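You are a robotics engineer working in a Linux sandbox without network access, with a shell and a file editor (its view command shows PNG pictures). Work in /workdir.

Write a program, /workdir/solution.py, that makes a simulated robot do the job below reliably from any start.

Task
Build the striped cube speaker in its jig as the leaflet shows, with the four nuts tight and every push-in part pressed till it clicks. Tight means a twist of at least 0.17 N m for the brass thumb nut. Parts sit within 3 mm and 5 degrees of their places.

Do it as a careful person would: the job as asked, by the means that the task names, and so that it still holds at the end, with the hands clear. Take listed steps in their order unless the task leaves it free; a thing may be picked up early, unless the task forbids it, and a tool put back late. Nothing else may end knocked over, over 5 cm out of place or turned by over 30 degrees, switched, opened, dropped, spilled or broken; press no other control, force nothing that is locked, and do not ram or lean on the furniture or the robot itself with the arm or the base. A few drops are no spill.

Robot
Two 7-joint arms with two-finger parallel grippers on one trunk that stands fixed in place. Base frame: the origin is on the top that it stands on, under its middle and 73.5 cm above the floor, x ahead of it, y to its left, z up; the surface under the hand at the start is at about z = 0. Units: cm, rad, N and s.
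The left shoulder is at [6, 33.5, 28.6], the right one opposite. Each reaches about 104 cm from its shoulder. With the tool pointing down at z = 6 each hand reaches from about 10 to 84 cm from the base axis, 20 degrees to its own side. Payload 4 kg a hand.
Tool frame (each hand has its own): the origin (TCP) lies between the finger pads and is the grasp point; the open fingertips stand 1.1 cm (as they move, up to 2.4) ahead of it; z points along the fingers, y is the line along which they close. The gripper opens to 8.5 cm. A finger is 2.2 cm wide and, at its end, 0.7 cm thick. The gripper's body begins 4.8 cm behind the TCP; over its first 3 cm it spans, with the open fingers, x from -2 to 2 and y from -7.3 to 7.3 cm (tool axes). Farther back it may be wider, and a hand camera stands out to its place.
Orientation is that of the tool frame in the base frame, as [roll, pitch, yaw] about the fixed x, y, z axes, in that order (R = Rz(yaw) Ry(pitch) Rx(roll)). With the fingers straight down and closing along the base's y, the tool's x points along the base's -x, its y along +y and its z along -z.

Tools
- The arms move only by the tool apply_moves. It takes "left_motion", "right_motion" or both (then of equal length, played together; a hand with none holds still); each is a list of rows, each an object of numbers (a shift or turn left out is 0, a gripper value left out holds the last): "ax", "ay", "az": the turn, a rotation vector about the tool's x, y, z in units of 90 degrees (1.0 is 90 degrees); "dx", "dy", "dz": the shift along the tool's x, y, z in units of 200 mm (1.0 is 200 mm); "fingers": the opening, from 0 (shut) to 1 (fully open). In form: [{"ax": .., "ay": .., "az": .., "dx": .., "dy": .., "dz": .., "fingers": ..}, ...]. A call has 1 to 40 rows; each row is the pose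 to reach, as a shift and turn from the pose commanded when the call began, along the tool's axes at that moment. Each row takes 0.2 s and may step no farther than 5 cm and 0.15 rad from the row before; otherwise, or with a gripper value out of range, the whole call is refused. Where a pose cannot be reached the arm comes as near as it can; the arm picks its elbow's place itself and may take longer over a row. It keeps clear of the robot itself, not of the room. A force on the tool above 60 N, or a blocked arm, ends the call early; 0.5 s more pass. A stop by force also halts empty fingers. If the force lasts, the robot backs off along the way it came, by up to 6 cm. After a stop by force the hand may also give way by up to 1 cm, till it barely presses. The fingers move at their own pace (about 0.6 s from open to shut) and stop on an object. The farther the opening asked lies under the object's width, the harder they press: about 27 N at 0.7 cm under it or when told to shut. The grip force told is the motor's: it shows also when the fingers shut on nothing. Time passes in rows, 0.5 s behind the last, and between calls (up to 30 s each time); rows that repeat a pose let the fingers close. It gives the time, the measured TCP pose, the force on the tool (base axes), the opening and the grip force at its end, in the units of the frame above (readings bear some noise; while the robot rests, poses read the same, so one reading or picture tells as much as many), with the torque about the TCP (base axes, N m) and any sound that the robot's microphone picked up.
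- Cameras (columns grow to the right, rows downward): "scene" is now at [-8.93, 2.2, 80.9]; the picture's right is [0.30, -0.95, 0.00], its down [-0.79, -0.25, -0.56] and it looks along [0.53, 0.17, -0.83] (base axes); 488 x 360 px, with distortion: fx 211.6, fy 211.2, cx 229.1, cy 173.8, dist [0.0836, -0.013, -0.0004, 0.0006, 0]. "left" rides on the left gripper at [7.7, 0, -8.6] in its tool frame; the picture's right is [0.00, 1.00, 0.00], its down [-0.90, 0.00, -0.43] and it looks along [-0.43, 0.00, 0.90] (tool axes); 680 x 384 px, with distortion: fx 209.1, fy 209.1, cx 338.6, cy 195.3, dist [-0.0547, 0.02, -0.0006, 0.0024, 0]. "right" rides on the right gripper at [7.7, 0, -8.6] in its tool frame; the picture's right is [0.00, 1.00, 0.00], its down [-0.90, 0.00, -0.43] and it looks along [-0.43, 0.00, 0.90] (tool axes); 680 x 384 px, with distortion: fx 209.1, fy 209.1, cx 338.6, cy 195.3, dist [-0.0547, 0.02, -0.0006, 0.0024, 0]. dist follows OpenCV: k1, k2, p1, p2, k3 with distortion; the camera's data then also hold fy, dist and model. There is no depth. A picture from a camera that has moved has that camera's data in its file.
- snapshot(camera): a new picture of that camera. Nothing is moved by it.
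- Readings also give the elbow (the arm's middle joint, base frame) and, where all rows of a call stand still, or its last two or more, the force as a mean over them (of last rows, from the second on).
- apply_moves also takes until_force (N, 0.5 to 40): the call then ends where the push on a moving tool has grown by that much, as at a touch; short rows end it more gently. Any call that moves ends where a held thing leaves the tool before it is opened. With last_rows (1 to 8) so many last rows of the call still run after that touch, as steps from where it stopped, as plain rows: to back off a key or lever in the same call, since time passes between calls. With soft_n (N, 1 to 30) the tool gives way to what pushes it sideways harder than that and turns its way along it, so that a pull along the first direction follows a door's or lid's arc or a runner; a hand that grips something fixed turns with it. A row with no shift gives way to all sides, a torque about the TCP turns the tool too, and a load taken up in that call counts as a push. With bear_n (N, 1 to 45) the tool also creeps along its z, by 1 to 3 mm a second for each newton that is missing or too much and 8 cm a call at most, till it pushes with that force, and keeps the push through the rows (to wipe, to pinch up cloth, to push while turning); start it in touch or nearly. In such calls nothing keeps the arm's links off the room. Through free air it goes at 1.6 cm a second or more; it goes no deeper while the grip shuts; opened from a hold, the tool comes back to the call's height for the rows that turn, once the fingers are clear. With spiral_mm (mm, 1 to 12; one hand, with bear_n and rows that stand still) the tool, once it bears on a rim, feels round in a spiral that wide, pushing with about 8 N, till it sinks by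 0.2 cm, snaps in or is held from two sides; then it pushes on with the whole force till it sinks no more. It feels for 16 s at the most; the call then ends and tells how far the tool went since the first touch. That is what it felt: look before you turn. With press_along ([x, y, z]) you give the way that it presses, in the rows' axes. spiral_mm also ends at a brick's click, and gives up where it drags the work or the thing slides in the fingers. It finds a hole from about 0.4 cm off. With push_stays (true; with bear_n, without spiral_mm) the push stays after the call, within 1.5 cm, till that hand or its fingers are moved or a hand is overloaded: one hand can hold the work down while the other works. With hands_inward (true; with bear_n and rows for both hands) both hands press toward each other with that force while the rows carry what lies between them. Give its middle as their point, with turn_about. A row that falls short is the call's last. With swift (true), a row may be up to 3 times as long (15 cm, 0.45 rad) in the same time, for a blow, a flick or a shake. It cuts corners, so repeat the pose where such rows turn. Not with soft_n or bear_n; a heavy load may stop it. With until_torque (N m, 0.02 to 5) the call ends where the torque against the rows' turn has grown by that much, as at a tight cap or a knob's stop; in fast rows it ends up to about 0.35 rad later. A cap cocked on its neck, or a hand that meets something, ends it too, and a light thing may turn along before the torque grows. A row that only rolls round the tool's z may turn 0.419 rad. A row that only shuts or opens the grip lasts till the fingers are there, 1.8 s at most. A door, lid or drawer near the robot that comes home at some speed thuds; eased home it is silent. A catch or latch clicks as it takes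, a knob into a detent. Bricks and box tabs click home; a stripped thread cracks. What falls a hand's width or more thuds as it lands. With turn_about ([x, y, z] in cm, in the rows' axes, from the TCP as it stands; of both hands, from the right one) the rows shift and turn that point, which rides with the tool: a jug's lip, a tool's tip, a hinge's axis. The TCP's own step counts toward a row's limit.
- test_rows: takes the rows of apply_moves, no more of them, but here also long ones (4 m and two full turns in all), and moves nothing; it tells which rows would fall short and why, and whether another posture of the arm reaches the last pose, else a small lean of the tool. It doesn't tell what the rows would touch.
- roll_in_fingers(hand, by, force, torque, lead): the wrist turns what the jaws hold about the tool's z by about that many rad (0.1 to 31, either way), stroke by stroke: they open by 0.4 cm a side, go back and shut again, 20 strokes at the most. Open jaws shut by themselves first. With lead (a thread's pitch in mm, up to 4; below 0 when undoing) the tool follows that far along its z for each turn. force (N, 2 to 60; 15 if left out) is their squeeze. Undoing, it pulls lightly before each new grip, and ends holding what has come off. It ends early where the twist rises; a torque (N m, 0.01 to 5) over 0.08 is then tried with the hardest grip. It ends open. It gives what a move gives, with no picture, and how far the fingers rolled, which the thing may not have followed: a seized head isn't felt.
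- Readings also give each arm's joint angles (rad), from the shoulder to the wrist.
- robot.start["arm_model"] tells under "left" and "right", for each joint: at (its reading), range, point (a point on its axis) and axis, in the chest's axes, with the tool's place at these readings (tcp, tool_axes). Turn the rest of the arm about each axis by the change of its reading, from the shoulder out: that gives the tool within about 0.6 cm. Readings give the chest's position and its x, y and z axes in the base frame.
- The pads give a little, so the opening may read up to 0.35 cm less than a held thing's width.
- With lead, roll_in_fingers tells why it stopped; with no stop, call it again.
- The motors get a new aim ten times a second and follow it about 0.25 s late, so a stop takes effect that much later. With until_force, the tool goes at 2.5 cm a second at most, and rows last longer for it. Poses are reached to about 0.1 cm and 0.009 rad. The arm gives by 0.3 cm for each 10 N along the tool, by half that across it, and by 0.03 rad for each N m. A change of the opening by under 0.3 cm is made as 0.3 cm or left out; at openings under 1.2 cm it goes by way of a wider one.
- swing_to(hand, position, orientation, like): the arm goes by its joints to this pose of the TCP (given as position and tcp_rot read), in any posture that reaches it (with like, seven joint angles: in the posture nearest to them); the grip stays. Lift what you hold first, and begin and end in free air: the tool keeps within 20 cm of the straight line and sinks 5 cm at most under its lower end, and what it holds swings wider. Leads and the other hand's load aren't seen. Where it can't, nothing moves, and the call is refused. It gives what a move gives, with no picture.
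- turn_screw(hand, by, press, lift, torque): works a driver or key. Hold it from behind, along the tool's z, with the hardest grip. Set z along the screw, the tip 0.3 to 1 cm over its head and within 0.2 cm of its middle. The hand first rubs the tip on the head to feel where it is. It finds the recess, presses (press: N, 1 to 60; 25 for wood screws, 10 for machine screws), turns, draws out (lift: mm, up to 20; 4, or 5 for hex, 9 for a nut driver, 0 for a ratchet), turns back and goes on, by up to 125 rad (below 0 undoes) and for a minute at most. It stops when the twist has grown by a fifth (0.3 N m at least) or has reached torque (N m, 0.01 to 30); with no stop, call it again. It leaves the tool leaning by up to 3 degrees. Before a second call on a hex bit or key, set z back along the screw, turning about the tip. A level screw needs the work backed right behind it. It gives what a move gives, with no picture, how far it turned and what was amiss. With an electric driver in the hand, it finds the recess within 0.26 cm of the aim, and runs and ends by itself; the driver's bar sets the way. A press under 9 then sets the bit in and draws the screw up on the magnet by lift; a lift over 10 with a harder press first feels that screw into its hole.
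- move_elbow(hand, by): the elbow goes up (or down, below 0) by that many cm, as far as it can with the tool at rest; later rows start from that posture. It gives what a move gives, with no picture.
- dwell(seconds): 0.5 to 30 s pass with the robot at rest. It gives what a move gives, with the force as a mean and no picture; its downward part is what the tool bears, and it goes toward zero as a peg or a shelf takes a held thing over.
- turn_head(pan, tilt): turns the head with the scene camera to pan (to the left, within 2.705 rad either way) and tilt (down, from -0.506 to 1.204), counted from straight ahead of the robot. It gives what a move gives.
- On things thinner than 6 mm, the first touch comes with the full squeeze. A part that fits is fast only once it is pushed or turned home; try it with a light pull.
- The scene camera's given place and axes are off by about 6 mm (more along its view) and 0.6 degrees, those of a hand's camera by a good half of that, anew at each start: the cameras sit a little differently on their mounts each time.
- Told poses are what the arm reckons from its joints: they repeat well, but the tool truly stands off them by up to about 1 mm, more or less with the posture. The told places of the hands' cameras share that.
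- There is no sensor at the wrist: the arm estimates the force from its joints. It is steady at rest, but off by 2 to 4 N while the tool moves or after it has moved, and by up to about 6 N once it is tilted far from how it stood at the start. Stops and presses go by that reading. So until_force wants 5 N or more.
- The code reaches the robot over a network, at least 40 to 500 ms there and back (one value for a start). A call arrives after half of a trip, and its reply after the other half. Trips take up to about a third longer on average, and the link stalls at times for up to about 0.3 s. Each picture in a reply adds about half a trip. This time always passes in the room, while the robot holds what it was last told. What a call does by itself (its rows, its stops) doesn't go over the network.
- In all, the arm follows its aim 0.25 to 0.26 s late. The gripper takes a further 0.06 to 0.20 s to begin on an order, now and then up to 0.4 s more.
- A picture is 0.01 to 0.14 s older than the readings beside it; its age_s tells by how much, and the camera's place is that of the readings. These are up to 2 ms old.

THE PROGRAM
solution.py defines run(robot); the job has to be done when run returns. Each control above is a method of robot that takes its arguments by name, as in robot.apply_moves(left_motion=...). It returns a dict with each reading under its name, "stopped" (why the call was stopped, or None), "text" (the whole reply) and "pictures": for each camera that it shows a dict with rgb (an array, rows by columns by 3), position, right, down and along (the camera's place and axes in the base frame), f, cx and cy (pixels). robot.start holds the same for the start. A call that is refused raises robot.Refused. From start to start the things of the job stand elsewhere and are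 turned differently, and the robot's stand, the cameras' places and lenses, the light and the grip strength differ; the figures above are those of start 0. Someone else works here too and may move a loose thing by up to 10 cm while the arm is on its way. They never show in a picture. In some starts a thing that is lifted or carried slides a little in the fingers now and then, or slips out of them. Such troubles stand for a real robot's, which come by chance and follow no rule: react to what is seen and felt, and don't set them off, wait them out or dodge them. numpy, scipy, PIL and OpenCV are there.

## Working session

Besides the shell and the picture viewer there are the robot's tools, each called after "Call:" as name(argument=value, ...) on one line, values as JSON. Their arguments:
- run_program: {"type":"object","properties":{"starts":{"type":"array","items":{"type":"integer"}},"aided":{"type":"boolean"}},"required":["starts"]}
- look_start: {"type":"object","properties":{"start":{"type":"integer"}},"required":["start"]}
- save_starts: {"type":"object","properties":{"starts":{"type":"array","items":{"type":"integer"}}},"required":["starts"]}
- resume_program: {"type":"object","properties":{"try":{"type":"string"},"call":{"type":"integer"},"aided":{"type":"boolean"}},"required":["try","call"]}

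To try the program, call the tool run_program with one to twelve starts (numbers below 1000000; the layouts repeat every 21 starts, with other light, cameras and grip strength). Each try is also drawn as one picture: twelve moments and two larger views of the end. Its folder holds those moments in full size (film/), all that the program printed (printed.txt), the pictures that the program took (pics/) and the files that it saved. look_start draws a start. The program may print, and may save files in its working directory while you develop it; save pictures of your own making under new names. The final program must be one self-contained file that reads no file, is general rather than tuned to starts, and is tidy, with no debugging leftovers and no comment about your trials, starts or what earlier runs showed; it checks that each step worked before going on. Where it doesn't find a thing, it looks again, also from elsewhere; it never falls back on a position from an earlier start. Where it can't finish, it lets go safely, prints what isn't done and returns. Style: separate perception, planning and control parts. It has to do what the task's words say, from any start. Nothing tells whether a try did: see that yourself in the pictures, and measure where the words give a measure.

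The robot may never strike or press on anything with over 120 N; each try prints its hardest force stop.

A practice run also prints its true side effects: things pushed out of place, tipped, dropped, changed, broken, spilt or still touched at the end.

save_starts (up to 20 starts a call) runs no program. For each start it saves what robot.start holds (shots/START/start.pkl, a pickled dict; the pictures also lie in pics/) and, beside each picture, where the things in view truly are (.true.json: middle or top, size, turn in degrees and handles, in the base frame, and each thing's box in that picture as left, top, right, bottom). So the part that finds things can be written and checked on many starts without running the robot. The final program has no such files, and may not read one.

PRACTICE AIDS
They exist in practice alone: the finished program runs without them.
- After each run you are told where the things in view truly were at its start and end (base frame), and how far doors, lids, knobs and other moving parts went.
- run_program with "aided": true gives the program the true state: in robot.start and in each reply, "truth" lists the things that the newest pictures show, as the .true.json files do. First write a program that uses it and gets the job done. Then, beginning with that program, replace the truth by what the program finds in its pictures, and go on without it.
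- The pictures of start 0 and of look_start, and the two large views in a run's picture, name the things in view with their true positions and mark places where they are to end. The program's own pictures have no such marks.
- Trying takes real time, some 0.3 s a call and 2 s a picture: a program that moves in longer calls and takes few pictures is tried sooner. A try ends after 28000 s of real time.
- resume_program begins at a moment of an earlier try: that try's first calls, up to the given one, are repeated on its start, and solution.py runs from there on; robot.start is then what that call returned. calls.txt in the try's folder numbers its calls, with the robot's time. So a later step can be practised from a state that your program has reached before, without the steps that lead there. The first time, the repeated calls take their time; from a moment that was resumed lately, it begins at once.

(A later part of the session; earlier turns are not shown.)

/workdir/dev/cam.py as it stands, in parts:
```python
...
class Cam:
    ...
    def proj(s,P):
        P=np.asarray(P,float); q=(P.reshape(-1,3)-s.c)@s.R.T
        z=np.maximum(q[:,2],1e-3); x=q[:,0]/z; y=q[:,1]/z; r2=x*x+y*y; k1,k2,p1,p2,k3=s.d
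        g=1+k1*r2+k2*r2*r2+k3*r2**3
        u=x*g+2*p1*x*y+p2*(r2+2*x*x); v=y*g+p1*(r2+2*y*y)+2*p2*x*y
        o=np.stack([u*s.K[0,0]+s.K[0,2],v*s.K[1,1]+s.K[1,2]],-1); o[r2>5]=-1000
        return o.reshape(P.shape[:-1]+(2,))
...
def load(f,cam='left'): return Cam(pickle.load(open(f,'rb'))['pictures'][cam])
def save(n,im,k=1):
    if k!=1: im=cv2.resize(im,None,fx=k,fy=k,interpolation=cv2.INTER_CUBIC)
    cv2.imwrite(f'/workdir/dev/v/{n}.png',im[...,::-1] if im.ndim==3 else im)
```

```bash
cd /workdir; grep '^go' runs/004_start0/printed.txt | cut -c1-170 | sed -n 3,36p
```

```text
go [40 25 32] -> [39.96 24.94 31.91] [3.14, -0.007, 1.574] None [0.321, 0.101, 0.098, 1.712, -0.003, 1.326, -1.798] [-0.2, 2.0, 0.1] 8.1 []
go [ 50.   -10.01  24.  ] -> [ 49.98 -10.07  23.92] [3.141, 0.497, 1.567] None [0.513, 0.595, -0.094, 1.382, -0.452, 0.93, -1.92] [1.2, -0.5, 0.5] 11.1 []
go [42.   -9.56 24.  ] -> [41.95 -9.59 23.92] [3.138, 0.499, 1.567] None [0.576, 0.449, -0.117, 1.641, -0.478, 0.789, -1.946] [3.4, -1.9, -0.4] 12.7 []
go [34.   -9.12 24.  ] -> [33.95 -9.14 23.93] [3.138, 0.499, 1.567] None [0.665, 0.319, -0.14, 1.845, -0.492, 0.674, -2.016] [2.1, -1.7, -0.5] 14.3 []
go [26.   -8.67 24.  ] -> [25.95 -8.7  23.88] [3.138, 0.499, 1.567] None [0.789, 0.204, -0.166, 2.009, -0.476, 0.569, -2.154] [3.1, -1.1, -0.1] 15.9 []
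go [26.   -4.17 16.  ] -> [25.99 -4.15 15.95] [3.14, 0.499, 1.567] None [0.56, 0.314, -0.339, 2.236, -0.785, 0.307, -1.712] [3.4, -1.2, 3.1] 17.5 []
go [34.   -4.61 16.  ] -> [34.06 -4.55 15.92] [-3.14, 0.497, 1.568] None [0.469, 0.415, -0.271, 2.051, -0.661, 0.445, -1.7] [0.9, -0.7, 0.1] 19.1 []
go [42.   -5.06 16.  ] -> [42.   -5.03 15.9 ] [-3.14, 0.497, 1.568] None [0.433, 0.525, -0.194, 1.836, -0.592, 0.586, -1.689] [1.3, -1.2, 0.4] 20.8 []
go [50.  -5.5 16. ] -> [50.02 -5.48 15.89] [-3.14, 0.497, 1.568] None [0.408, 0.649, -0.131, 1.583, -0.539, 0.74, -1.7] [0.4, -2.0, -0.2] 22.4 []
go [40.   -1.01  9.  ] -> [39.99 -0.95  8.96] [3.14, 0.499, 1.567] None [0.264, 0.628, -0.346, 2.025, -0.735, 0.342, -1.414] [2.8, -1.6, 1.0] 24.4 []
go [30.   -0.45  9.  ] -> [30.01 -0.39  8.98] [3.14, 0.499, 1.567] None [0.175, 0.593, -0.649, 2.293, -0.911, 0.045, -1.342] [2.5, -1.5, 0.3] 26.1 []
go [35 15 25] -> [34.93 15.07 24.95] [3.14, 0.499, 1.569] None [-0.201, 0.098, -0.33, 2.101, -0.574, 0.962, -1.356] [2.3, -1.7, -0.1] 28.3 []
go [50 15 25] -> [50.01 14.98 24.94] [-3.136, 0.002, 1.572] None [0.325, 0.449, -0.093, 1.47, 0.038, 1.229, -1.991] [-0.8, -0.1, -0.8] 30.0 []
go [57.    9.19 14.51] -> [57.06  9.25 14.42] [3.138, -0.303, 1.574] None [0.586, 0.855, 0.031, 1.115, 0.239, 1.342, -2.213] [-0.3, 0.4, -0.4] 31.5 []
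go [57.  14.3 15.4] -> [57.   14.34 15.35] [3.14, -0.004, 1.569] None [0.3, 0.688, -0.089, 1.379, 0.068, 1.079, -1.97] [0.0, -2.0, -1.1] 33.2 []
go [54.   18.74 15.1 ] -> [53.99 18.76 15.11] [3.138, 0.199, 1.571] None [0.017, 0.595, -0.232, 1.607, -0.084, 0.908, -1.728] [1.5, -0.6, 0.1] 34.8 []
go [54.3 12.  16.4] -> [54.28 11.96 16.29] [3.141, -0.004, 0.0] None [0.115, 0.702, -0.52, 1.421, 0.368, 1.114, -0.693] [0.2, 0.1, -1.0] 38.4 []
go [53.26 12.   15.08] -> [53.27 11.99 15.08] [3.137, -0.398, 0.0] None [0.325, 0.49, -0.286, 1.892, 0.705, 0.532, -1.126] [-0.9, -1.3, -1.6] 40.2 []
go [57.  16.7 16.4] -> [56.93 16.67 16.35] [3.14, -0.005, -1.572] None [-0.161, 0.845, -0.916, 1.375, 0.67, 1.246, 0.771] [0.3, -1.5, -0.8] 43.8 []
go [57 12 20] -> [56.93 12.65 19.42] [-3.141, 0.002, 2.014] None [-0.098, 1.422, -2.028, 1.271, 1.559, 2.047, 3.06] [-0.6, -0.1, 0.5] 49.8 []
go [57.  11.8  9. ] -> [57.02 11.79  8.95] [-3.141, -0.002, 2.016] None [-0.164, 1.445, -1.703, 1.382, 1.471, 1.724, 3.033] [-0.6, -0.3, 0.9] 51.1 []
go [57.  11.8 20. ] -> [56.99 11.77 20.  ] [-3.14, 0.004, 2.014] None [-0.079, 1.412, -2.026, 1.244, 1.557, 2.047, 3.061] [0.4, 0.8, 0.4] 52.7 []
go [57.  11.8 20. ] -> [56.86 11.81 19.97] [-3.142, 0.002, 2.005] None [-0.079, 1.41, -2.025, 1.251, 1.553, 2.049, 3.065] [0.9, 0.4, 0.3] 53.6 []
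go [57.  11.8  9. ] -> [56.9  11.85  8.93] [3.14, -0.002, 2.007] None [-0.166, 1.443, -1.7, 1.389, 1.468, 1.721, 3.039] [0.0, 0.3, 0.5] 54.9 []
go [57.  11.8 20. ] -> [56.88 11.78 20.06] [-3.14, 0.004, 2.005] None [-0.082, 1.405, -2.018, 1.25, 1.546, 2.042, 3.067] [1.1, 0.8, -0.9] 56.5 []
go [57 25 20] -> [44.85  6.16 19.89] [-3.14, 0.009, -2.704] None [-0.089, 1.047, -1.571, 1.562, 1.056, 1.576, 1.23] [0.7, -0.6, -0.1] 59.8 []
go [60. 28.  7.] -> [56.3  22.71 10.07] [-3.138, 0.003, 2.063] None [-0.391, 1.524, -1.868, 1.532, 1.529, 1.864, 3.065] [-0.3, -0.4, 0.6] 63.1 []
go [53. 27.  7.] -> [56.18 22.73 10.06] [-3.138, 0.003, 2.065] None [-0.358, 1.602, -1.984, 1.538, 1.616, 1.979, 3.054] [0.6, 0.2, 0.5] 64.4 []
go [45. 25.  7.] -> [55.1  22.83  9.75] [-3.14, 0.003, 2.03] None [-0.354, 1.639, -2.028, 1.583, 1.639, 2.025, 3.056] [1.8, -0.1, 0.7] 65.6 []
go [38. 25.  7.] -> [37.94 25.14  7.02] [3.133, 0.0, 1.567] None [-0.543, 1.503, -1.831, 2.196, 1.368, 1.74, 3.039] [2.1, -0.6, 0.0] 67.6 []
go [31. 25.  7.] -> [31.04 25.19  7.02] [3.133, 0.0, 1.57] None [-0.504, 1.452, -1.857, 2.4, 1.286, 1.677, 2.789] [1.5, -0.2, -0.1] 69.0 []
go [26. 26.  7.] -> [26.13 26.12  7.14] [-3.138, -0.003, 1.565] None [-0.572, 0.953, -1.504, 2.532, 1.227, 1.042, 2.875] [0.4, -0.5, -1.0] 72.1 []
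go [32. 33.  7.] -> [32.11 33.14  7.06] [-3.138, 0.005, 1.565] None [-0.785, 1.539, -1.936, 2.393, 1.274, 1.787, 3.07] [0.2, -0.5, 0.7] 74.2 []
go [22. 33.  7.] -> [27.52 33.22  7.08] [-3.14, -0.004, 1.566] None [-0.846, 1.307, -1.803, 2.529, 1.23, 1.489, 3.019] [0.2, 0.0, -0.4] 76.1 []
```

```bash
cd /workdir/dev; python3 -c "
from cam import *
p0=np.array([57.35,-0.9,0.1]);ex=np.array([15.6-57.35,1.42+0.9,0]);ex/=np.linalg.norm(ex)
q=np.array([31.98,-8.40,15.75])-p0; up=q-ex*(q@ex); up/=np.linalg.norm(up); print(up)
k=0.02
cams=[load(f'../runs/004_start0/l{i}.pkl') for i in range(10)]
o=p0+up*30
na,nb=int(42/k),int(30/k)
g=o+np.arange(na)[None,:,None]*ex*k+np.arange(nb)[:,None,None]*(-up*k)
best=np.full((nb,na),1e9);out=np.zeros((nb,na,3),np.uint8)
for c in cams:
    m=c.proj(g).astype(np.float32); im=cv2.remap(c.rgb,m[...,0],m[...,1],cv2.INTER_LANCZOS4)
    u,v=m[...,0],m[...,1]
    ok=(u>2)&(u<677)&(v>2)&((v<220)|((v<310)&(abs(u-339)<58)))
    d=np.where(ok,(g-c.c)@c.R[2],1e8)+np.linalg.norm(g-c.c,axis=2)*0.5
    w=d<best; out[w]=im[w]; best[w]=d[w]
save('leaf',out)
"
```

```text
[-0.0274186  -0.49341666  0.86936081]
```

View /workdir/dev/v/leaf.png

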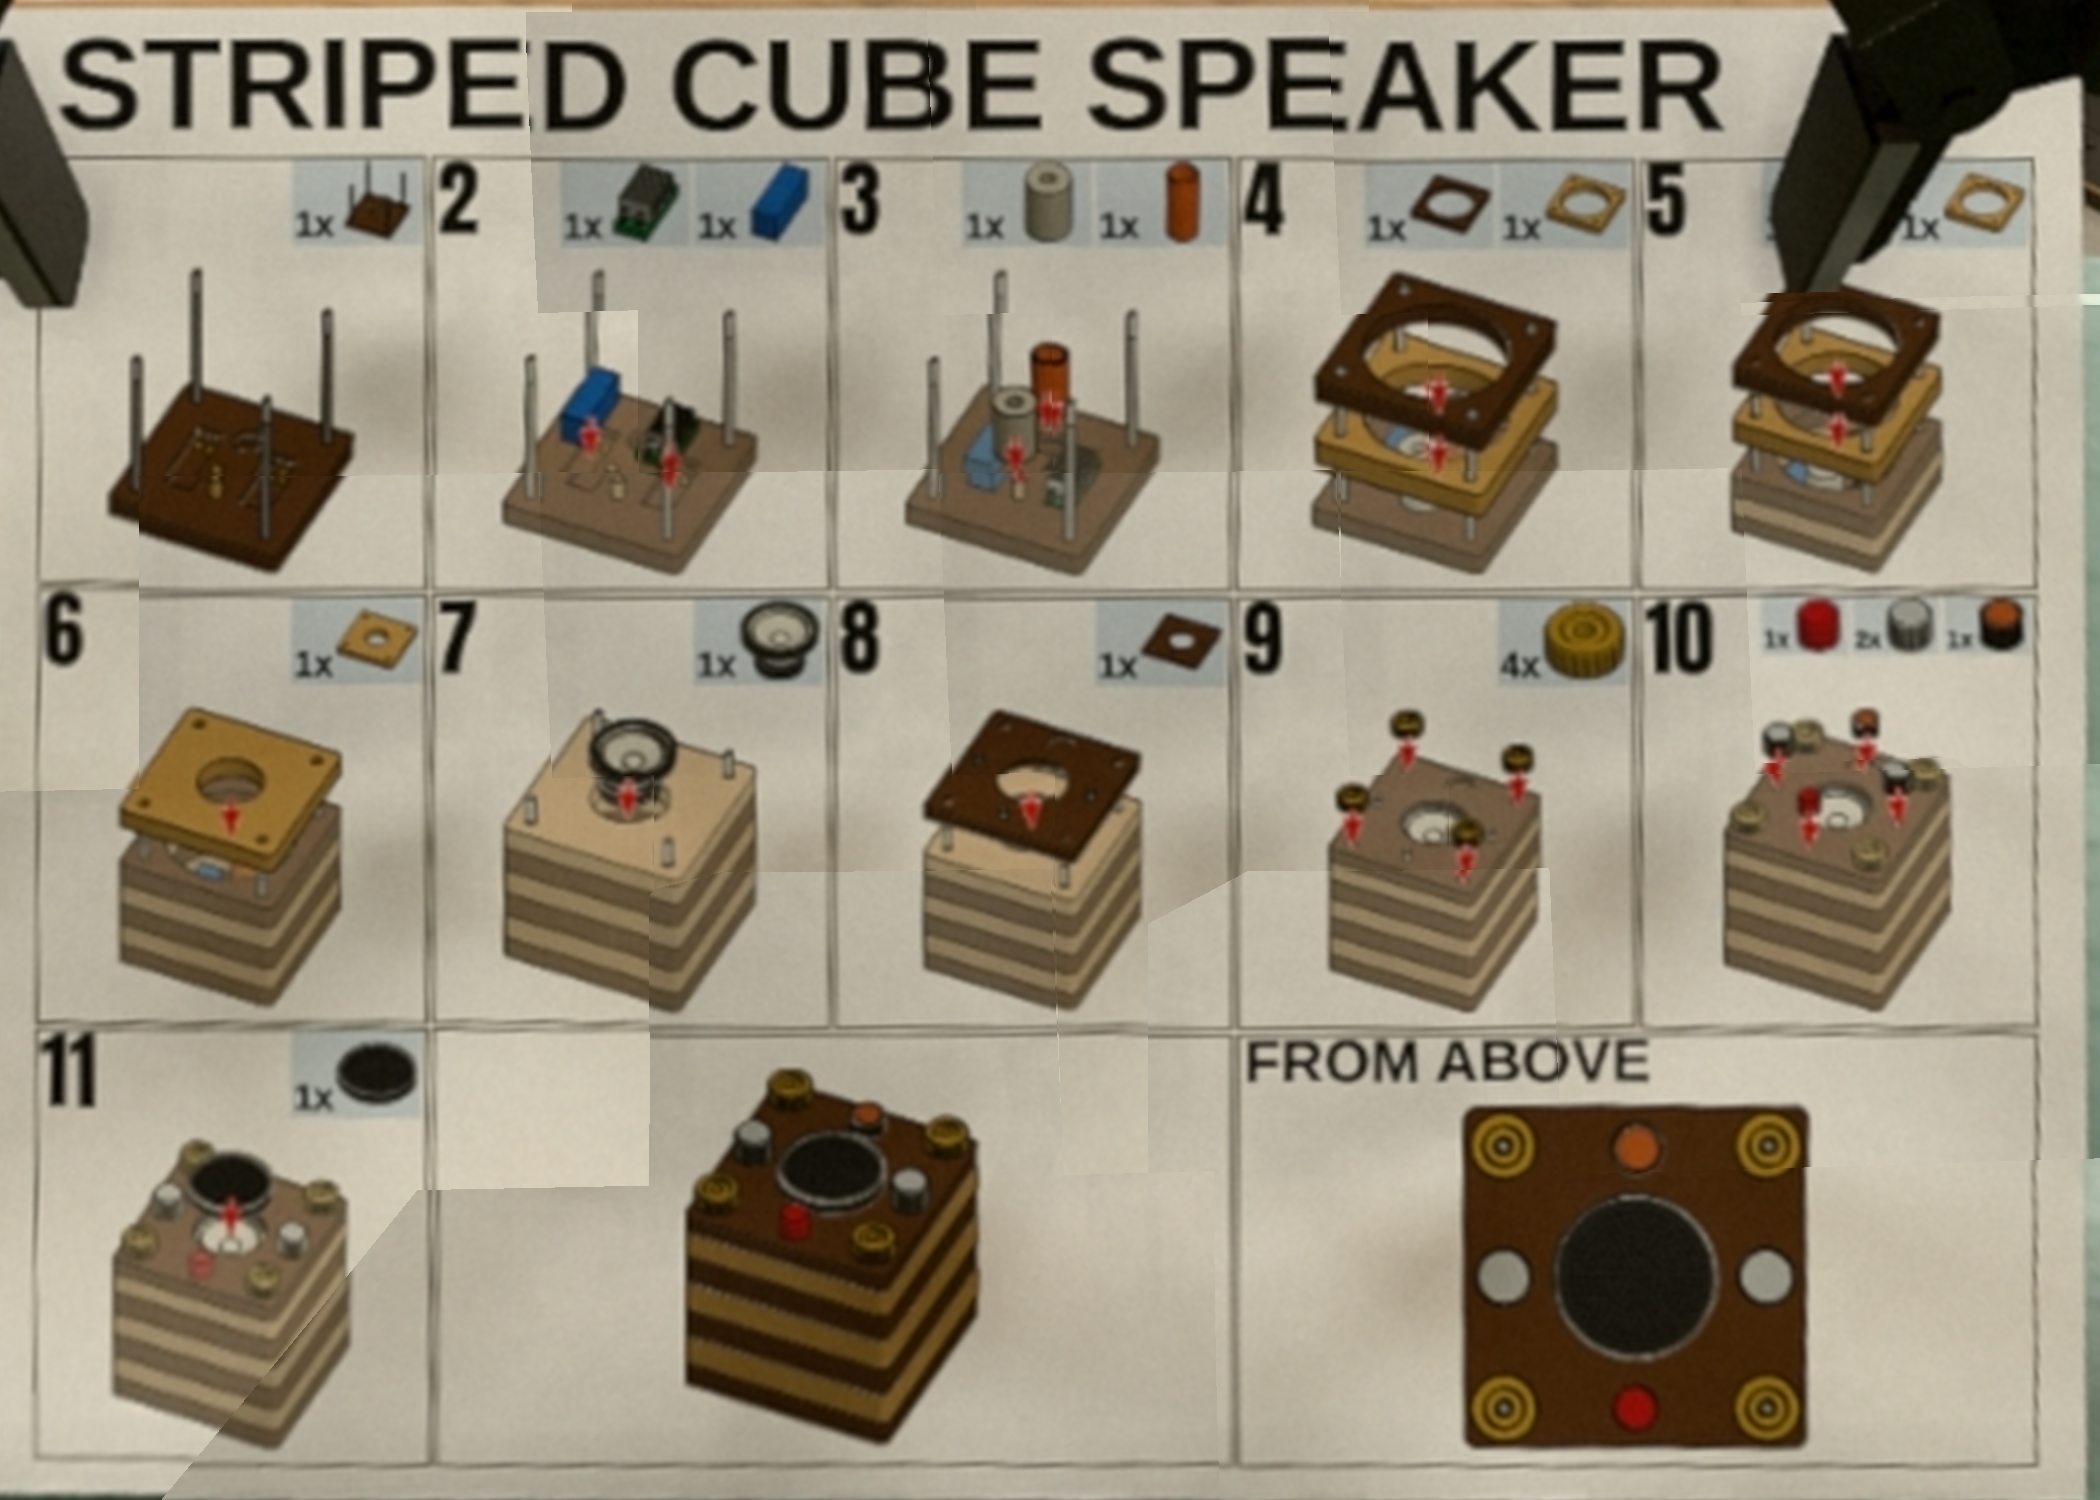

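```bash
cd /workdir
cat > dev/xlib.py <<'E'
import numpy as np, cv2, pickle, time
from scipy.spatial.transform import Rotation as Rot

def rpy(r): return Rot.from_euler('xyz', r).as_matrix()
def Rz(a): return Rot.from_euler('z', a).as_matrix()
DOWN = np.array([[-1.,0,0],[0,1,0],[0,0,-1]])
def down(yaw, tilt=0.0):
    return Rz(yaw) @ DOWN @ Rot.from_euler('y', tilt).as_matrix()
CAM = np.array([7.7,0,-8.6])
class Kin:
    def __init__(s,start,name):
        m=start['arm_model'][name]; s.at=np.array(m['at']); s.lim=np.array(m['range'])
        c=np.array(start['chest position']); s.pt=np.array(m['point'])+c; s.ax=np.array(m['axis']); s.ax/=np.linalg.norm(s.ax,axis=1)[:,None]
        s.tcp=np.array(m['tcp'])+c; s.R0=Rot.from_matrix(np.array(m['tool_axes']).T).as_matrix(); s.name=name
    def fk(s,q):
        R=np.eye(3);t=np.zeros(3);P=[];A=[]
        Rs=Rot.from_rotvec(s.ax*(q-s.at)[:,None]).as_matrix()
        for i in range(7):
            P.append(R@s.pt[i]+t);A.append(R@s.ax[i])
            t=t+R@(s.pt[i]-Rs[i]@s.pt[i]);R=R@Rs[i]
        return R@s.tcp+t,R@s.R0,np.array(P),np.array(A)
    def ik(s,p,R,q0=None):
        p=np.array(p,float)
        if q0 is None:
            w=p-31*R[:,2]-s.pt[1]; az=np.arctan2(w[1],w[0]); D=np.clip(np.linalg.norm(w),24.5,73.3)
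            e=np.arccos((D*D-42.08**2-31.43**2)/(2*42.08*31.43))
            q2=np.arctan2(np.hypot(w[0],w[1]),w[2])-np.arctan2(31.43*np.sin(e),42.08+31.43*np.cos(e))
            out=np.array([np.cos(az),np.sin(az),0]); pitch=np.arctan2(R[:,2]@out,R[2,2])%(2*np.pi)
            q=np.array([-az if s.name=='left' else az,q2,0,e,0,pitch-q2-e,0])
            _,R1,_,A=s.fk(q); q[6]=Rot.from_matrix(R@R1.T).as_rotvec()@A[6]
        else: q=np.array(q0,float)
        for it in range(40):
            p1,R1,P,A=s.fk(q)
            e=np.r_[p-p1,30*Rot.from_matrix(R@R1.T).as_rotvec()]
            if np.abs(e).max()<0.01: break
            J=np.vstack([np.cross(A,p1-P).T,30*A.T]); J[:,2]=0
            dq=J.T@np.linalg.solve(J@J.T+0.5*np.eye(6),e); dq*=min(1,0.3/np.abs(dq).max())
            q=np.clip(q+dq,s.lim[:,0],s.lim[:,1])
        return q,np.abs(e).max()
class H:
    def __init__(s, robot, name):
        s.r=robot; s.n=name; s.last=robot.start; s.k=Kin(robot.start,name)
    @property
    def p(s): return np.array(s.last[s.n+'_position'],float)
    @property
    def R(s): return rpy(s.last[s.n+'_tcp_rot'])
    @property
    def q(s): return np.array(s.last[s.n+'_joint angles'],float)
    def rows(s, p, R, f=None, step=4.0, ang=0.13, hold=0):
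        d=s.R.T@(np.array(p,float)-s.p); w=Rot.from_matrix(s.R.T@R).as_rotvec()
        n=max(1,int(np.ceil(max(np.linalg.norm(d)/step,np.linalg.norm(w)/ang))))
        out=[]
        for i in list(range(1,n+1))+[n]*hold:
            t=i/n
            r=dict(dx=d[0]*t/20,dy=d[1]*t/20,dz=d[2]*t/20,ax=w[0]*t/(np.pi/2),ay=w[1]*t/(np.pi/2),az=w[2]*t/(np.pi/2))
            r={k:float(v) for k,v in r.items()}
            if f is not None: r['fingers']=float(f)
            out.append(r)
        return out
    def log(s,tag,p):
        l=s.last;n=s.n
        print(tag,np.round(p,2),'->',s.p,l[n+'_tcp_rot'],l['stopped'],l[n+'_joint angles'],'F',l[n+'_contact_force'],'w',l[n+'_opening'],l[n+'_grasp_force'],l['time'])
    def go(s,p,R=None,f=None,step=4.0,hold=0,**kw):
        R=s.R if R is None else R
        s.last=s.r.apply_moves(**{s.n+'_motion':s.rows(p,R,f,step,hold=hold)},**kw)
        s.log('go',p); return s.last
    def swing(s,p,R):
        q,e=s.k.ik(p,R); print('ik',q.round(2),round(e,2))
        try: s.last=s.r.swing_to(hand=s.n,position=[float(v) for v in p],orientation=[float(v) for v in Rot.from_matrix(R).as_euler('xyz')],like=[float(v) for v in q])
        except s.r.Refused as x: print('REFUSED',x); return False
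        s.log('swing',p); return True
    def snap(s,name,cam=None):
        r=s.r.snapshot(camera=cam or s.n)
        pickle.dump(r,open(name+'.pkl','wb'))
        return r
E
cd dev; python3 -c "
from xlib import *
st=pickle.load(open('../shots/0/start.pkl','rb'));k=Kin(st,'left')
print(k.fk(np.array([0.115, 0.702, -0.52, 1.421, 0.368, 1.114, -0.693]))[:2])
print(k.fk(np.array([-0.543, 1.503, -1.831, 2.196, 1.368, 1.74, 3.039]))[:2])
pi=np.pi
for p,y,t in [([57,12,5],-pi/2,0),([57,12,5],-pi,0),([72.7,7.3,14.3],-pi/2,0),([72.7,7.3,17],-pi/2,0),([20,35,2.6],-pi,0),([20,35,2.6],-pi,-.4),([20,35,6],-pi,-.4),([102,33,2.6],-pi,1.0),([100.8,15.6,2.6],-pi,1.0),([95,15,2.6],-pi,0.8),([95,15,2.6],-pi,-0.8)]:
    t0=time.time();q,e=k.ik(p,down(y,t));print(p,y,t,q.round(2),round(e,2),round(time.time()-t0,3),down(y,t)[:,2].round(2))
k=Kin(st,'right');print(k.ik([35,-35,42],down(pi/2)),k.ik([37.59,-1.77,26.6],down(0)))
"
```

```text
(array([54.26261753, 11.96725778, 16.34009509]), array([[ 0.99999512, -0.00220807,  0.00220982],
       [-0.00221074, -0.99999683,  0.00120585],
       [ 0.00220716, -0.00121073, -0.99999683]]))
(array([37.90497706, 25.10738045,  7.0129491 ]), array([[ 5.32539084e-03,  9.99962157e-01,  6.87933963e-03],
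       [ 9.99985551e-01, -5.32021799e-03, -7.70021312e-04],
       [-7.33392585e-04,  6.88334090e-03, -9.99976041e-01]]))
[57, 12, 5] -1.5707963267948966 0 [ 0.39  0.84  0.    1.44  0.    0.86 -1.96] 0.0 0.001 [ 0.  0. -1.]
[57, 12, 5] -3.141592653589793 0 [ 0.39  0.84  0.    1.44  0.    0.86 -0.39] 0.0 0.0 [ 0.  0. -1.]
[72.7, 7.3, 14.3] -1.5707963267948966 0 [ 0.37  1.29  0.    0.12  0.    1.73 -1.94] 0.0 0.001 [ 0.  0. -1.]
[72.7, 7.3, 17] -1.5707963267948966 0 [ 0.37  1.38  0.    0.03 -0.    1.96 -1.94] 6.56 0.005 [ 0.  0. -1.]
[20, 35, 2.6] -3.141592653589793 0 [-0.15  0.39  0.    2.53  0.   -0.07  0.15] 17.45 0.005 [ 0.  0. -1.]
[20, 35, 2.6] -3.141592653589793 -0.4 [-0.08  0.63  0.    2.47  0.07  0.44  0.01] 0.0 0.001 [-0.39 -0.   -0.92]
[20, 35, 6] -3.141592653589793 -0.4 [-0.08  0.51  0.    2.45  0.06  0.58  0.03] 0.01 0.0 [-0.39 -0.   -0.92]
[102, 33, 2.6] -3.141592653589793 1.0 [-0.    1.46  0.    0.58 -0.01  0.11  0.01] 0.01 0.0 [ 0.84  0.   -0.54]
[100.8, 15.6, 2.6] -3.141592653589793 1.0 [ 0.25  1.5   0.    0.47  0.85  0.28 -0.97] 0.0 0.001 [ 0.84  0.   -0.54]
[95, 15, 2.6] -3.141592653589793 0.8 [ 0.26  1.34  0.    0.69  0.53  0.38 -0.68] 0.0 0.001 [ 0.72  0.   -0.7 ]
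[95, 15, 2.6] -3.141592653589793 -0.8 [ 0.16  2.2   0.    0.03 -0.59  2.04 -1.32] 58.51 0.005 [-0.72 -0.   -0.7 ]
(array([-7.33937984e-02, -5.44021545e-02,  0.00000000e+00,  1.55050827e+00,
        1.36049750e-05,  1.64549859e+00, -1.49748824e+00]), np.float64(0.005818500131191229)) (array([ 7.76797411e-01,  3.58498740e-01,  0.00000000e+00,  1.55100283e+00,
       -1.04108175e-05,  1.23211016e+00,  2.36468741e+00]), np.float64(0.004034320145962056))
```

```bash
cd /workdir; cat > dev/e3.py <<'E'
def run(robot):
    pi=np.pi
    L=H(robot,'left'); Rr=H(robot,'right')
    Rr.go([37,-1.8,42]); Rr.swing([35,-35,42],down(pi/2))
    L.swing([45,25,32],down(-pi/2))
    i=0
    def snap():
        nonlocal i
        L.snap(f'g{i}'); i+=1
    def camat(c,yaw,tilt):
        R=down(yaw,tilt); L.go(np.array(c)-R@CAM,R); snap()
    L.go([57,12,20],down(-pi/2)); L.go([57,11.8,16]); snap(); L.go([57,11.8,9],f=0.3); snap()
    for k in range(3): L.go([57,11.8,9])
    for d in (0.03,0.06,0.1,0.2,0.2,0.2): L.go([57+d,11.8,9])
    L.go([57,11.8,20],f=1); L.go([57,11.8,20],down(-pi)); snap(); L.go([57,11.8,9],f=0.3); snap()
    L.go([57,11.8,20],f=1);L.go([57,25,20],down(-pi/2))
    for x,y in ((60,28),(53,27),(45,23),(38,23),(31,22),(28,22),(32,33)):
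        L.go([x,y,8.0],down(-pi/2)); snap()
    L.go([32,25,15]); L.swing([22,12,15],down(-pi/2)); snap(); L.go([20,12,7]); snap();  L.go([24,12,15]); L.go([37,10,8]); snap()
    L.go([37,25,15]); L.swing([40,30,15],down(-pi/2,-0.75))
    for x in (32,42,54,62):
        camat([x,43,8],-pi/2,-0.75)
    L.go([62,30,20],down(-pi/2))
    L.go([72,30,8],down(-pi/2)); snap()
    L.go([68,30,12],down(-pi)); snap()
    L.go([88,22,15],down(-pi,0.7)); snap()
    L.go([95,22,10],down(-pi,0.8)); snap()
    L.go([60,30,25],down(-pi))
    L.swing([22,30,15],down(-pi,-0.4)); snap(); L.go([20,32,8]); snap(); L.go([26,30,25])
    # gripper profile
    L.swing([50,20,35],down(-pi))
    Rh=np.array([[0,1,0],[0,0,1],[1,0,0]],float)
    Rh=down(pi/2,1.1)
    Rr.swing([50,-5,38],Rh)
    Rr.snap('p0'); L.go([50,20,35],down(-pi/2)); Rr.snap('p1'); L.go([50,20,35],f=0.25,hold=3); Rr.snap('p2')
    L.go([50,20,35],f=0.0,hold=3); Rr.snap('p3');L.snap('closed')
    Rr.swing([35,-35,42],down(pi/2))
E
cat dev/xlib.py dev/e3.py > solution.py; cd dev; python3 -c "
from xlib import *
R=down(np.pi/2,1.1);print(R.round(2),R@CAM,R@[-.43,0,.9])
st=pickle.load(open('../shots/0/start.pkl','rb'));k=Kin(st,'right');print(k.ik([50,-5,38],R))
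"
```

```text
[[-0.   -1.   -0.  ]
 [-0.45  0.   -0.89]
 [ 0.89  0.   -0.45]] [9.26301960e-16 4.17169316e+00 1.07632233e+01] [-1.34790022e-16 -6.07040292e-01 -7.91455674e-01]
(array([0.9163538 , 2.19911   , 0.        , 0.03491   , 2.38819309,
       1.5035599 , 0.73499149]), np.float64(65.68197217567369))
```

```bash
cd /workdir; sed -i 's/Rh=down(pi\/2,1.1)/Rh=down(pi\/2,-1.12)/; s/Rr.swing(\[50,-5,38\],Rh)/Rr.swing([50,-1,39],Rh)/' dev/e3.py; cat dev/xlib.py dev/e3.py > solution.py; cd dev; python3 -c "
from xlib import *
R=down(np.pi/2,-1.12);print(R.round(2),R@CAM,R@[-.43,0,.9])
st=pickle.load(open('../shots/0/start.pkl','rb'));k=Kin(st,'right');print(k.ik([50,-1,39],R))
"
```

```text
[[-0.   -1.    0.  ]
 [-0.44  0.    0.9 ]
 [-0.9   0.   -0.44]] [-2.46372226e-15 -1.10956186e+01 -3.18390437e+00] [ 2.21474805e-16  9.97433850e-01 -5.07101151e-03]
(array([ 0.09136319,  0.40216961,  0.        ,  1.6606885 , -1.20320839,
        1.28889947, -1.15255707]), np.float64(1.8314912772154912e-05))
```

Call:
run_program(starts=[0])

```text
start 0: the program ran to its end; ended at 116 s after 82 calls; force stops 0; side effects: none; picture: runs/005_start0/film.png
truly, at the start (base frame, cm): felt damper middle [26.2, 24.1, 2.0], turned -178.0 degrees; birch ring middle [95.4, 29.0, 1.0], turned 178.0 degrees; walnut ring middle [72.5, 30.3, 1.0], turned 172.0 degrees; birch ring middle [77.6, 8.9, 1.0], turned 178.0 degrees; walnut ring middle [95.5, 9.7, 1.0], turned 166.0 degrees; birch driver board middle [37.6, 12.0, 0.8], turned 170.0 degrees; white cone driver middle [61.0, 30.5, 1.8], turned 176.0 degrees; walnut front plate middle [17.6, 13.5, 1.0], turned -171.0 degrees; battery pack middle [45.1, 23.8, 1.1], turned -175.0 degrees; amplifier module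 middle [38.3, 24.5, 1.1], turned 168.0 degrees; port tube middle [31.0, 23.0, 2.4], turned 175.0 degrees; brass thumb nut middle [45.4, 33.5, 0.7], turned 152.0 degrees; brass thumb nut middle [40.3, 33.7, 0.7], turned -179.0 degrees; brass thumb nut middle [34.0, 33.1, 0.7], turned -164.0 degrees; brass thumb nut middle [30.6, 28.3, 0.7], turned -175.0 degrees; copper dome tweeter middle [20.0, 35.3, 0.9], turned -158.0 degrees
truly, at the end (base frame, cm): felt damper middle [26.2, 24.1, 2.0], turned -178.0 degrees; birch ring middle [95.4, 29.0, 1.0], turned 178.0 degrees; walnut ring middle [72.5, 30.3, 1.0], turned 172.0 degrees; birch ring middle [77.6, 8.9, 1.0], turned 178.0 degrees; walnut ring middle [95.5, 9.7, 1.0], turned 166.0 degrees; birch driver board middle [37.6, 12.0, 0.8], turned 170.0 degrees; white cone driver middle [61.0, 30.5, 1.8], turned 176.0 degrees; walnut front plate middle [17.6, 13.5, 1.0], turned -171.0 degrees; battery pack middle [45.1, 23.8, 1.1], turned -175.0 degrees; amplifier module middle [38.3, 24.5, 1.1], turned 168.0 degrees; port tube middle [31.0, 23.0, 2.4], turned 175.0 degrees; brass thumb nut middle [45.4, 33.5, 0.7], turned 152.0 degrees; brass thumb nut middle [40.3, 33.7, 0.7], turned -179.0 degrees; brass thumb nut middle [34.0, 33.1, 0.7], turned -164.0 degrees; brass thumb nut middle [30.6, 28.3, 0.7], turned -175.0 degrees; copper dome tweeter middle [20.0, 35.3, 0.9], turned -158.0 degrees
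30 20] -> [62.   29.99 20.06] [3.136, 0.0, 1.578] None [0.253, 0.688, 0.382, 1.246, -0.253, 1.248, -1.449] F [0.9, 0.3, -1.0] w 8.52 0.1 76.3
go [72 30  8] -> [72.02 29.92  7.94] [-3.14, -0.002, 1.565] None [0.169, 1.061, 0.347, 0.873, -0.318, 1.251, -1.457] F [-0.6, 0.7, 0.5] w 8.52 0.1 77.8
go [68 30 12] -> [67.91 30.05 11.98] [3.138, -0.004, 0.002] None [0.045, 0.894, 0.005, 1.068, -0.007, 1.175, -0.04] F [0.6, -0.5, -0.7] w 8.52 0.1 81.5
go [88 22 15] -> [88.01 22.02 14.87] [3.136, -0.691, 0.005] None [0.223, 0.974, 0.119, 1.042, 0.047, 0.447, -0.229] F [-2.1, -1.0, -1.0] w 8.52 0.0 83.7
go [95 22 10] -> [95.   21.99 10.15] [-3.142, -0.803, -0.002] None [0.211, 1.182, 0.145, 0.813, 0.045, 0.36, -0.246] F [-1.7, -1.7, -1.8] w 8.52 0.1 85.4
go [60 30 25] -> [59.98 29.82 24.91] [-3.136, -0.014, -0.002] None [0.065, 0.583, 0.01, 1.239, 0.0, 1.306, -0.056] F [0.7, -0.5, -0.3] w 8.52 0.0 88.4
ik [ 0.1   0.25  0.    2.29 -0.05  1.   -0.07] 0.0
swing [22 30 15] -> [21.96 30.   14.97] [3.138, 0.396, -0.002] None [0.068, 0.246, -0.038, 2.29, -0.04, 0.998, -0.077] F [2.9, -0.5, 0.3] w 8.52 0.0 92.0
go [20 32  8] -> [19.96 32.01  8.06] [3.136, 0.402, -0.004] None [0.044, 0.429, 0.019, 2.438, -0.033, 0.675, 0.009] F [3.2, -0.9, 0.1] w 8.52 0.1 93.4
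go [26 30 25] -> [25.94 29.96 25.01] [3.139, 0.393, -0.002] None [0.093, 0.127, 0.003, 2.005, -0.037, 1.401, -0.075] F [2.0, -0.5, -1.3] w 8.52 0.0 95.4
ik [ 0.28  0.35  0.    1.29 -0.    1.5  -0.28] 0.01
swing [50 20 35] -> [49.99 20.   35.02] [-3.138, 0.002, 0.0] None [0.26, 0.356, -0.04, 1.283, 0.017, 1.506, -0.298] F [-0.4, 0.2, -1.4] w 8.52 0.1 98.1
ik [ 0.09  0.4   0.    1.66 -1.2   1.29 -1.15] 0.0
swing [50 -1 39] -> [50.01 -0.98 39.  ] [3.138, 1.117, -1.569] None [0.072, 0.405, -0.03, 1.653, -1.189, 1.283, -1.162] F [-2.0, -1.3, 0.6] w 8.52 0.0 102.5
go [50 20 35] -> [50.   19.99 34.9 ] [3.138, 0.002, 1.576] None [0.475, 0.351, 0.288, 1.3, -0.098, 1.501, -1.773] F [-0.4, 0.5, -1.3] w 8.52 0.1 106.0
go [50 20 35] -> [50.   20.02 35.05] [3.138, 0.002, 1.574] None [0.473, 0.349, 0.286, 1.297, -0.098, 1.504, -1.772] F [-0.8, -0.2, -1.4] w 2.07 0.1 108.3
go [50 20 35] -> [50.   20.02 35.05] [3.138, 0.002, 1.574] None [0.473, 0.349, 0.286, 1.297, -0.098, 1.504, -1.772] F [-0.6, -0.5, -1.4] w 0.0 21.1 110.5
ik [-0.07 -0.05  0.    1.55  0.    1.65 -1.5 ] 0.01
swing [ 35 -35  42] -> [ 35.01 -35.    42.02] [3.141, 0.006, -1.571] None [-0.012, -0.056, 0.061, 1.552, -0.002, 1.646, -1.497] F [-0.3, 0.2, 1.5] w 8.52 0.0 115.5
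```

```bash
cd /workdir; cut -c1-150 runs/005_start0/printed.txt | sed -n 1,20p; cd dev; python3 -c "
from cam import *
ims=[load(f'../runs/005_start0/p{i}.pkl','right').rgb[60:280,230:450] for i in range(4)]
save('a',np.vstack([np.hstack(ims[:2]),np.hstack(ims[2:])]),3.5)
"
```

```text
go [37.  -1.8 42. ] -> [36.98 -1.87 41.97] [3.14, 0.002, 3.141] None [0.744, 0.309, -0.065, 1.126, 0.021, 1.703, 2.339] F [-0.3, -1.0, 0.9] w 8.52 0.2
ik [-0.07 -0.05  0.    1.55  0.    1.65 -1.5 ] 0.01
swing [ 35 -35  42] -> [ 34.95 -35.    42.04] [3.141, 0.002, -1.571] None [-0.044, -0.056, 0.028, 1.552, 0.0, 1.648, -1.499] F [-0.3, 0.5, 0.2] w 8.52
ik [ 0.2   0.22  0.    1.57 -0.    1.36 -1.77] 0.01
swing [45 25 32] -> [45.02 24.97 32.  ] [-3.14, 0.0, 1.567] None [0.246, 0.218, 0.059, 1.567, -0.014, 1.36, -1.752] F [1.4, 0.4, 0.3] w 8.52 0.1 16.6
go [57 12 20] -> [57.12 12.09 19.96] [-3.14, 0.002, 1.577] None [0.384, 0.658, -0.002, 1.267, -0.002, 1.216, -1.963] F [-0.3, 0.2, 0.0] w 8.52 0.1 18.
go [57.  11.8 16. ] -> [56.92 11.82 16.  ] [-3.14, 0.002, 1.577] None [0.393, 0.696, 0.003, 1.333, -0.003, 1.114, -1.965] F [0.9, -0.4, -0.4] w 8.52 0
go [57.  11.8  9. ] -> [57.01 11.8   8.99] [3.136, -0.002, 1.577] None [0.401, 0.782, 0.014, 1.415, -0.007, 0.939, -1.965] F [0.7, 0.1, 0.4] w 2.57 0.
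go [57.  11.8  9. ] -> [57.02 11.79  9.03] [3.136, -0.002, 1.577] None [0.401, 0.782, 0.014, 1.415, -0.009, 0.939, -1.965] F [0.5, 0.0, 0.5] w 2.57 0.
go [57.  11.8  9. ] -> [57.02 11.79  9.02] [3.136, -0.002, 1.577] None [0.401, 0.782, 0.014, 1.415, -0.007, 0.939, -1.965] F [0.5, 0.2, 0.6] w 2.57 0.
go [57.  11.8  9. ] -> [57.02 11.79  9.02] [3.136, -0.002, 1.577] None [0.401, 0.782, 0.014, 1.415, -0.007, 0.939, -1.965] F [0.3, 0.2, 0.6] w 2.57 0.
go [57.03 11.8   9.  ] -> [57.02 11.79  9.02] [3.136, -0.002, 1.577] None [0.401, 0.782, 0.014, 1.415, -0.009, 0.939, -1.965] F [0.6, 0.1, 0.7] w 2.57
go [57.06 11.8   9.  ] -> [57.02 11.79  9.02] [3.136, -0.002, 1.577] None [0.401, 0.782, 0.014, 1.415, -0.007, 0.939, -1.965] F [0.4, 0.1, 0.6] w 2.57
go [57.1 11.8  9. ] -> [57.12 11.84  8.9 ] [3.136, -0.002, 1.577] None [0.4, 0.785, 0.014, 1.414, -0.009, 0.939, -1.963] F [0.1, -0.3, 0.4] w 2.57 0.0
go [57.2 11.8  9. ] -> [57.21 11.79  9.07] [3.136, -0.002, 1.577] None [0.401, 0.785, 0.014, 1.407, -0.009, 0.944, -1.963] F [-0.4, 0.1, -0.6] w 2.57 
go [57.2 11.8  9. ] -> [57.17 11.8   8.94] [3.136, -0.002, 1.577] None [0.401, 0.785, 0.014, 1.41, -0.009, 0.941, -1.963] F [-0.1, 0.5, 0.3] w 2.57 0.
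go [57.2 11.8  9. ] -> [57.2  11.8   9.07] [3.136, -0.002, 1.577] None [0.401, 0.784, 0.016, 1.408, -0.009, 0.944, -1.963] F [-0.2, 0.4, -0.6] w 2.57 
go [57.  11.8 20. ] -> [57.08 11.86 20.08] [3.14, 0.004, 1.578] None [0.384, 0.656, -0.007, 1.267, 0.003, 1.213, -1.97] F [0.9, 0.1, -0.5] w 8.52 0.0 
go [57.  11.8 20. ] -> [56.97 11.76 19.88] [-3.138, 0.002, -0.003] None [0.188, 0.698, -0.389, 1.255, 0.264, 1.241, -0.578] F [0.6, -0.2, 0.3] w 8.52 
go [57.  11.8  9. ] -> [57.01 11.78  9.02] [-3.138, 0.002, -0.001] None [0.206, 0.82, -0.34, 1.396, 0.3, 0.979, -0.613] F [-0.1, 1.5, 0.1] w 2.57 0.0 
```

View /workdir/dev/v/a.png

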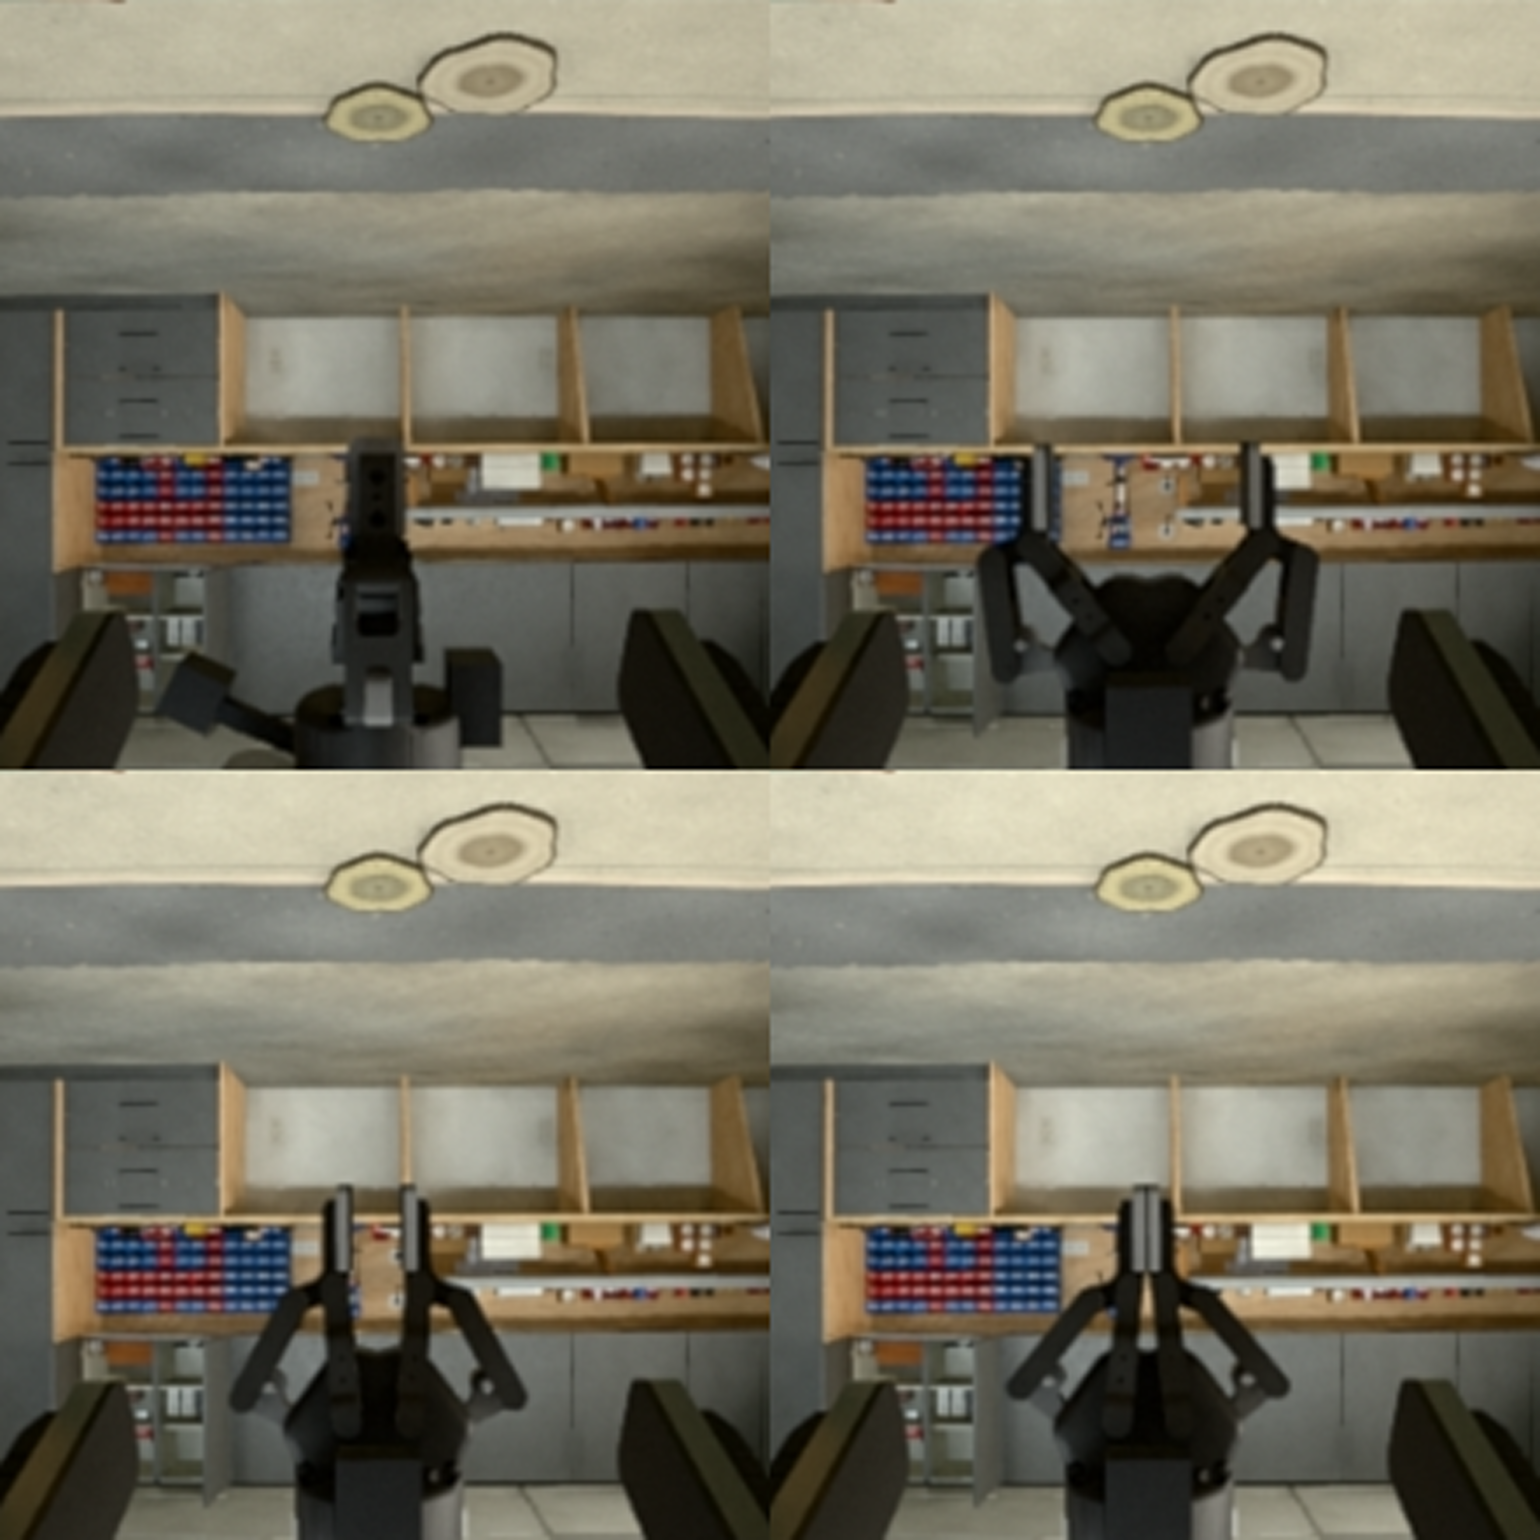

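```bash
cd /workdir/dev; python3 -c "
from cam import *
ims=[load(f'../runs/005_start0/g{i}.pkl').rgb for i in range(24)]
save('a',np.vstack([np.hstack([ims[1],ims[3]]),np.hstack([ims[4],ims[12]])]),1.5)
save('b',np.vstack([np.hstack([ims[14][::-1,::-1],ims[15][::-1,::-1]]),np.hstack([ims[16][::-1,::-1],ims[17][::-1,::-1]])]),1.5)
"
```

```text
(no output)
```

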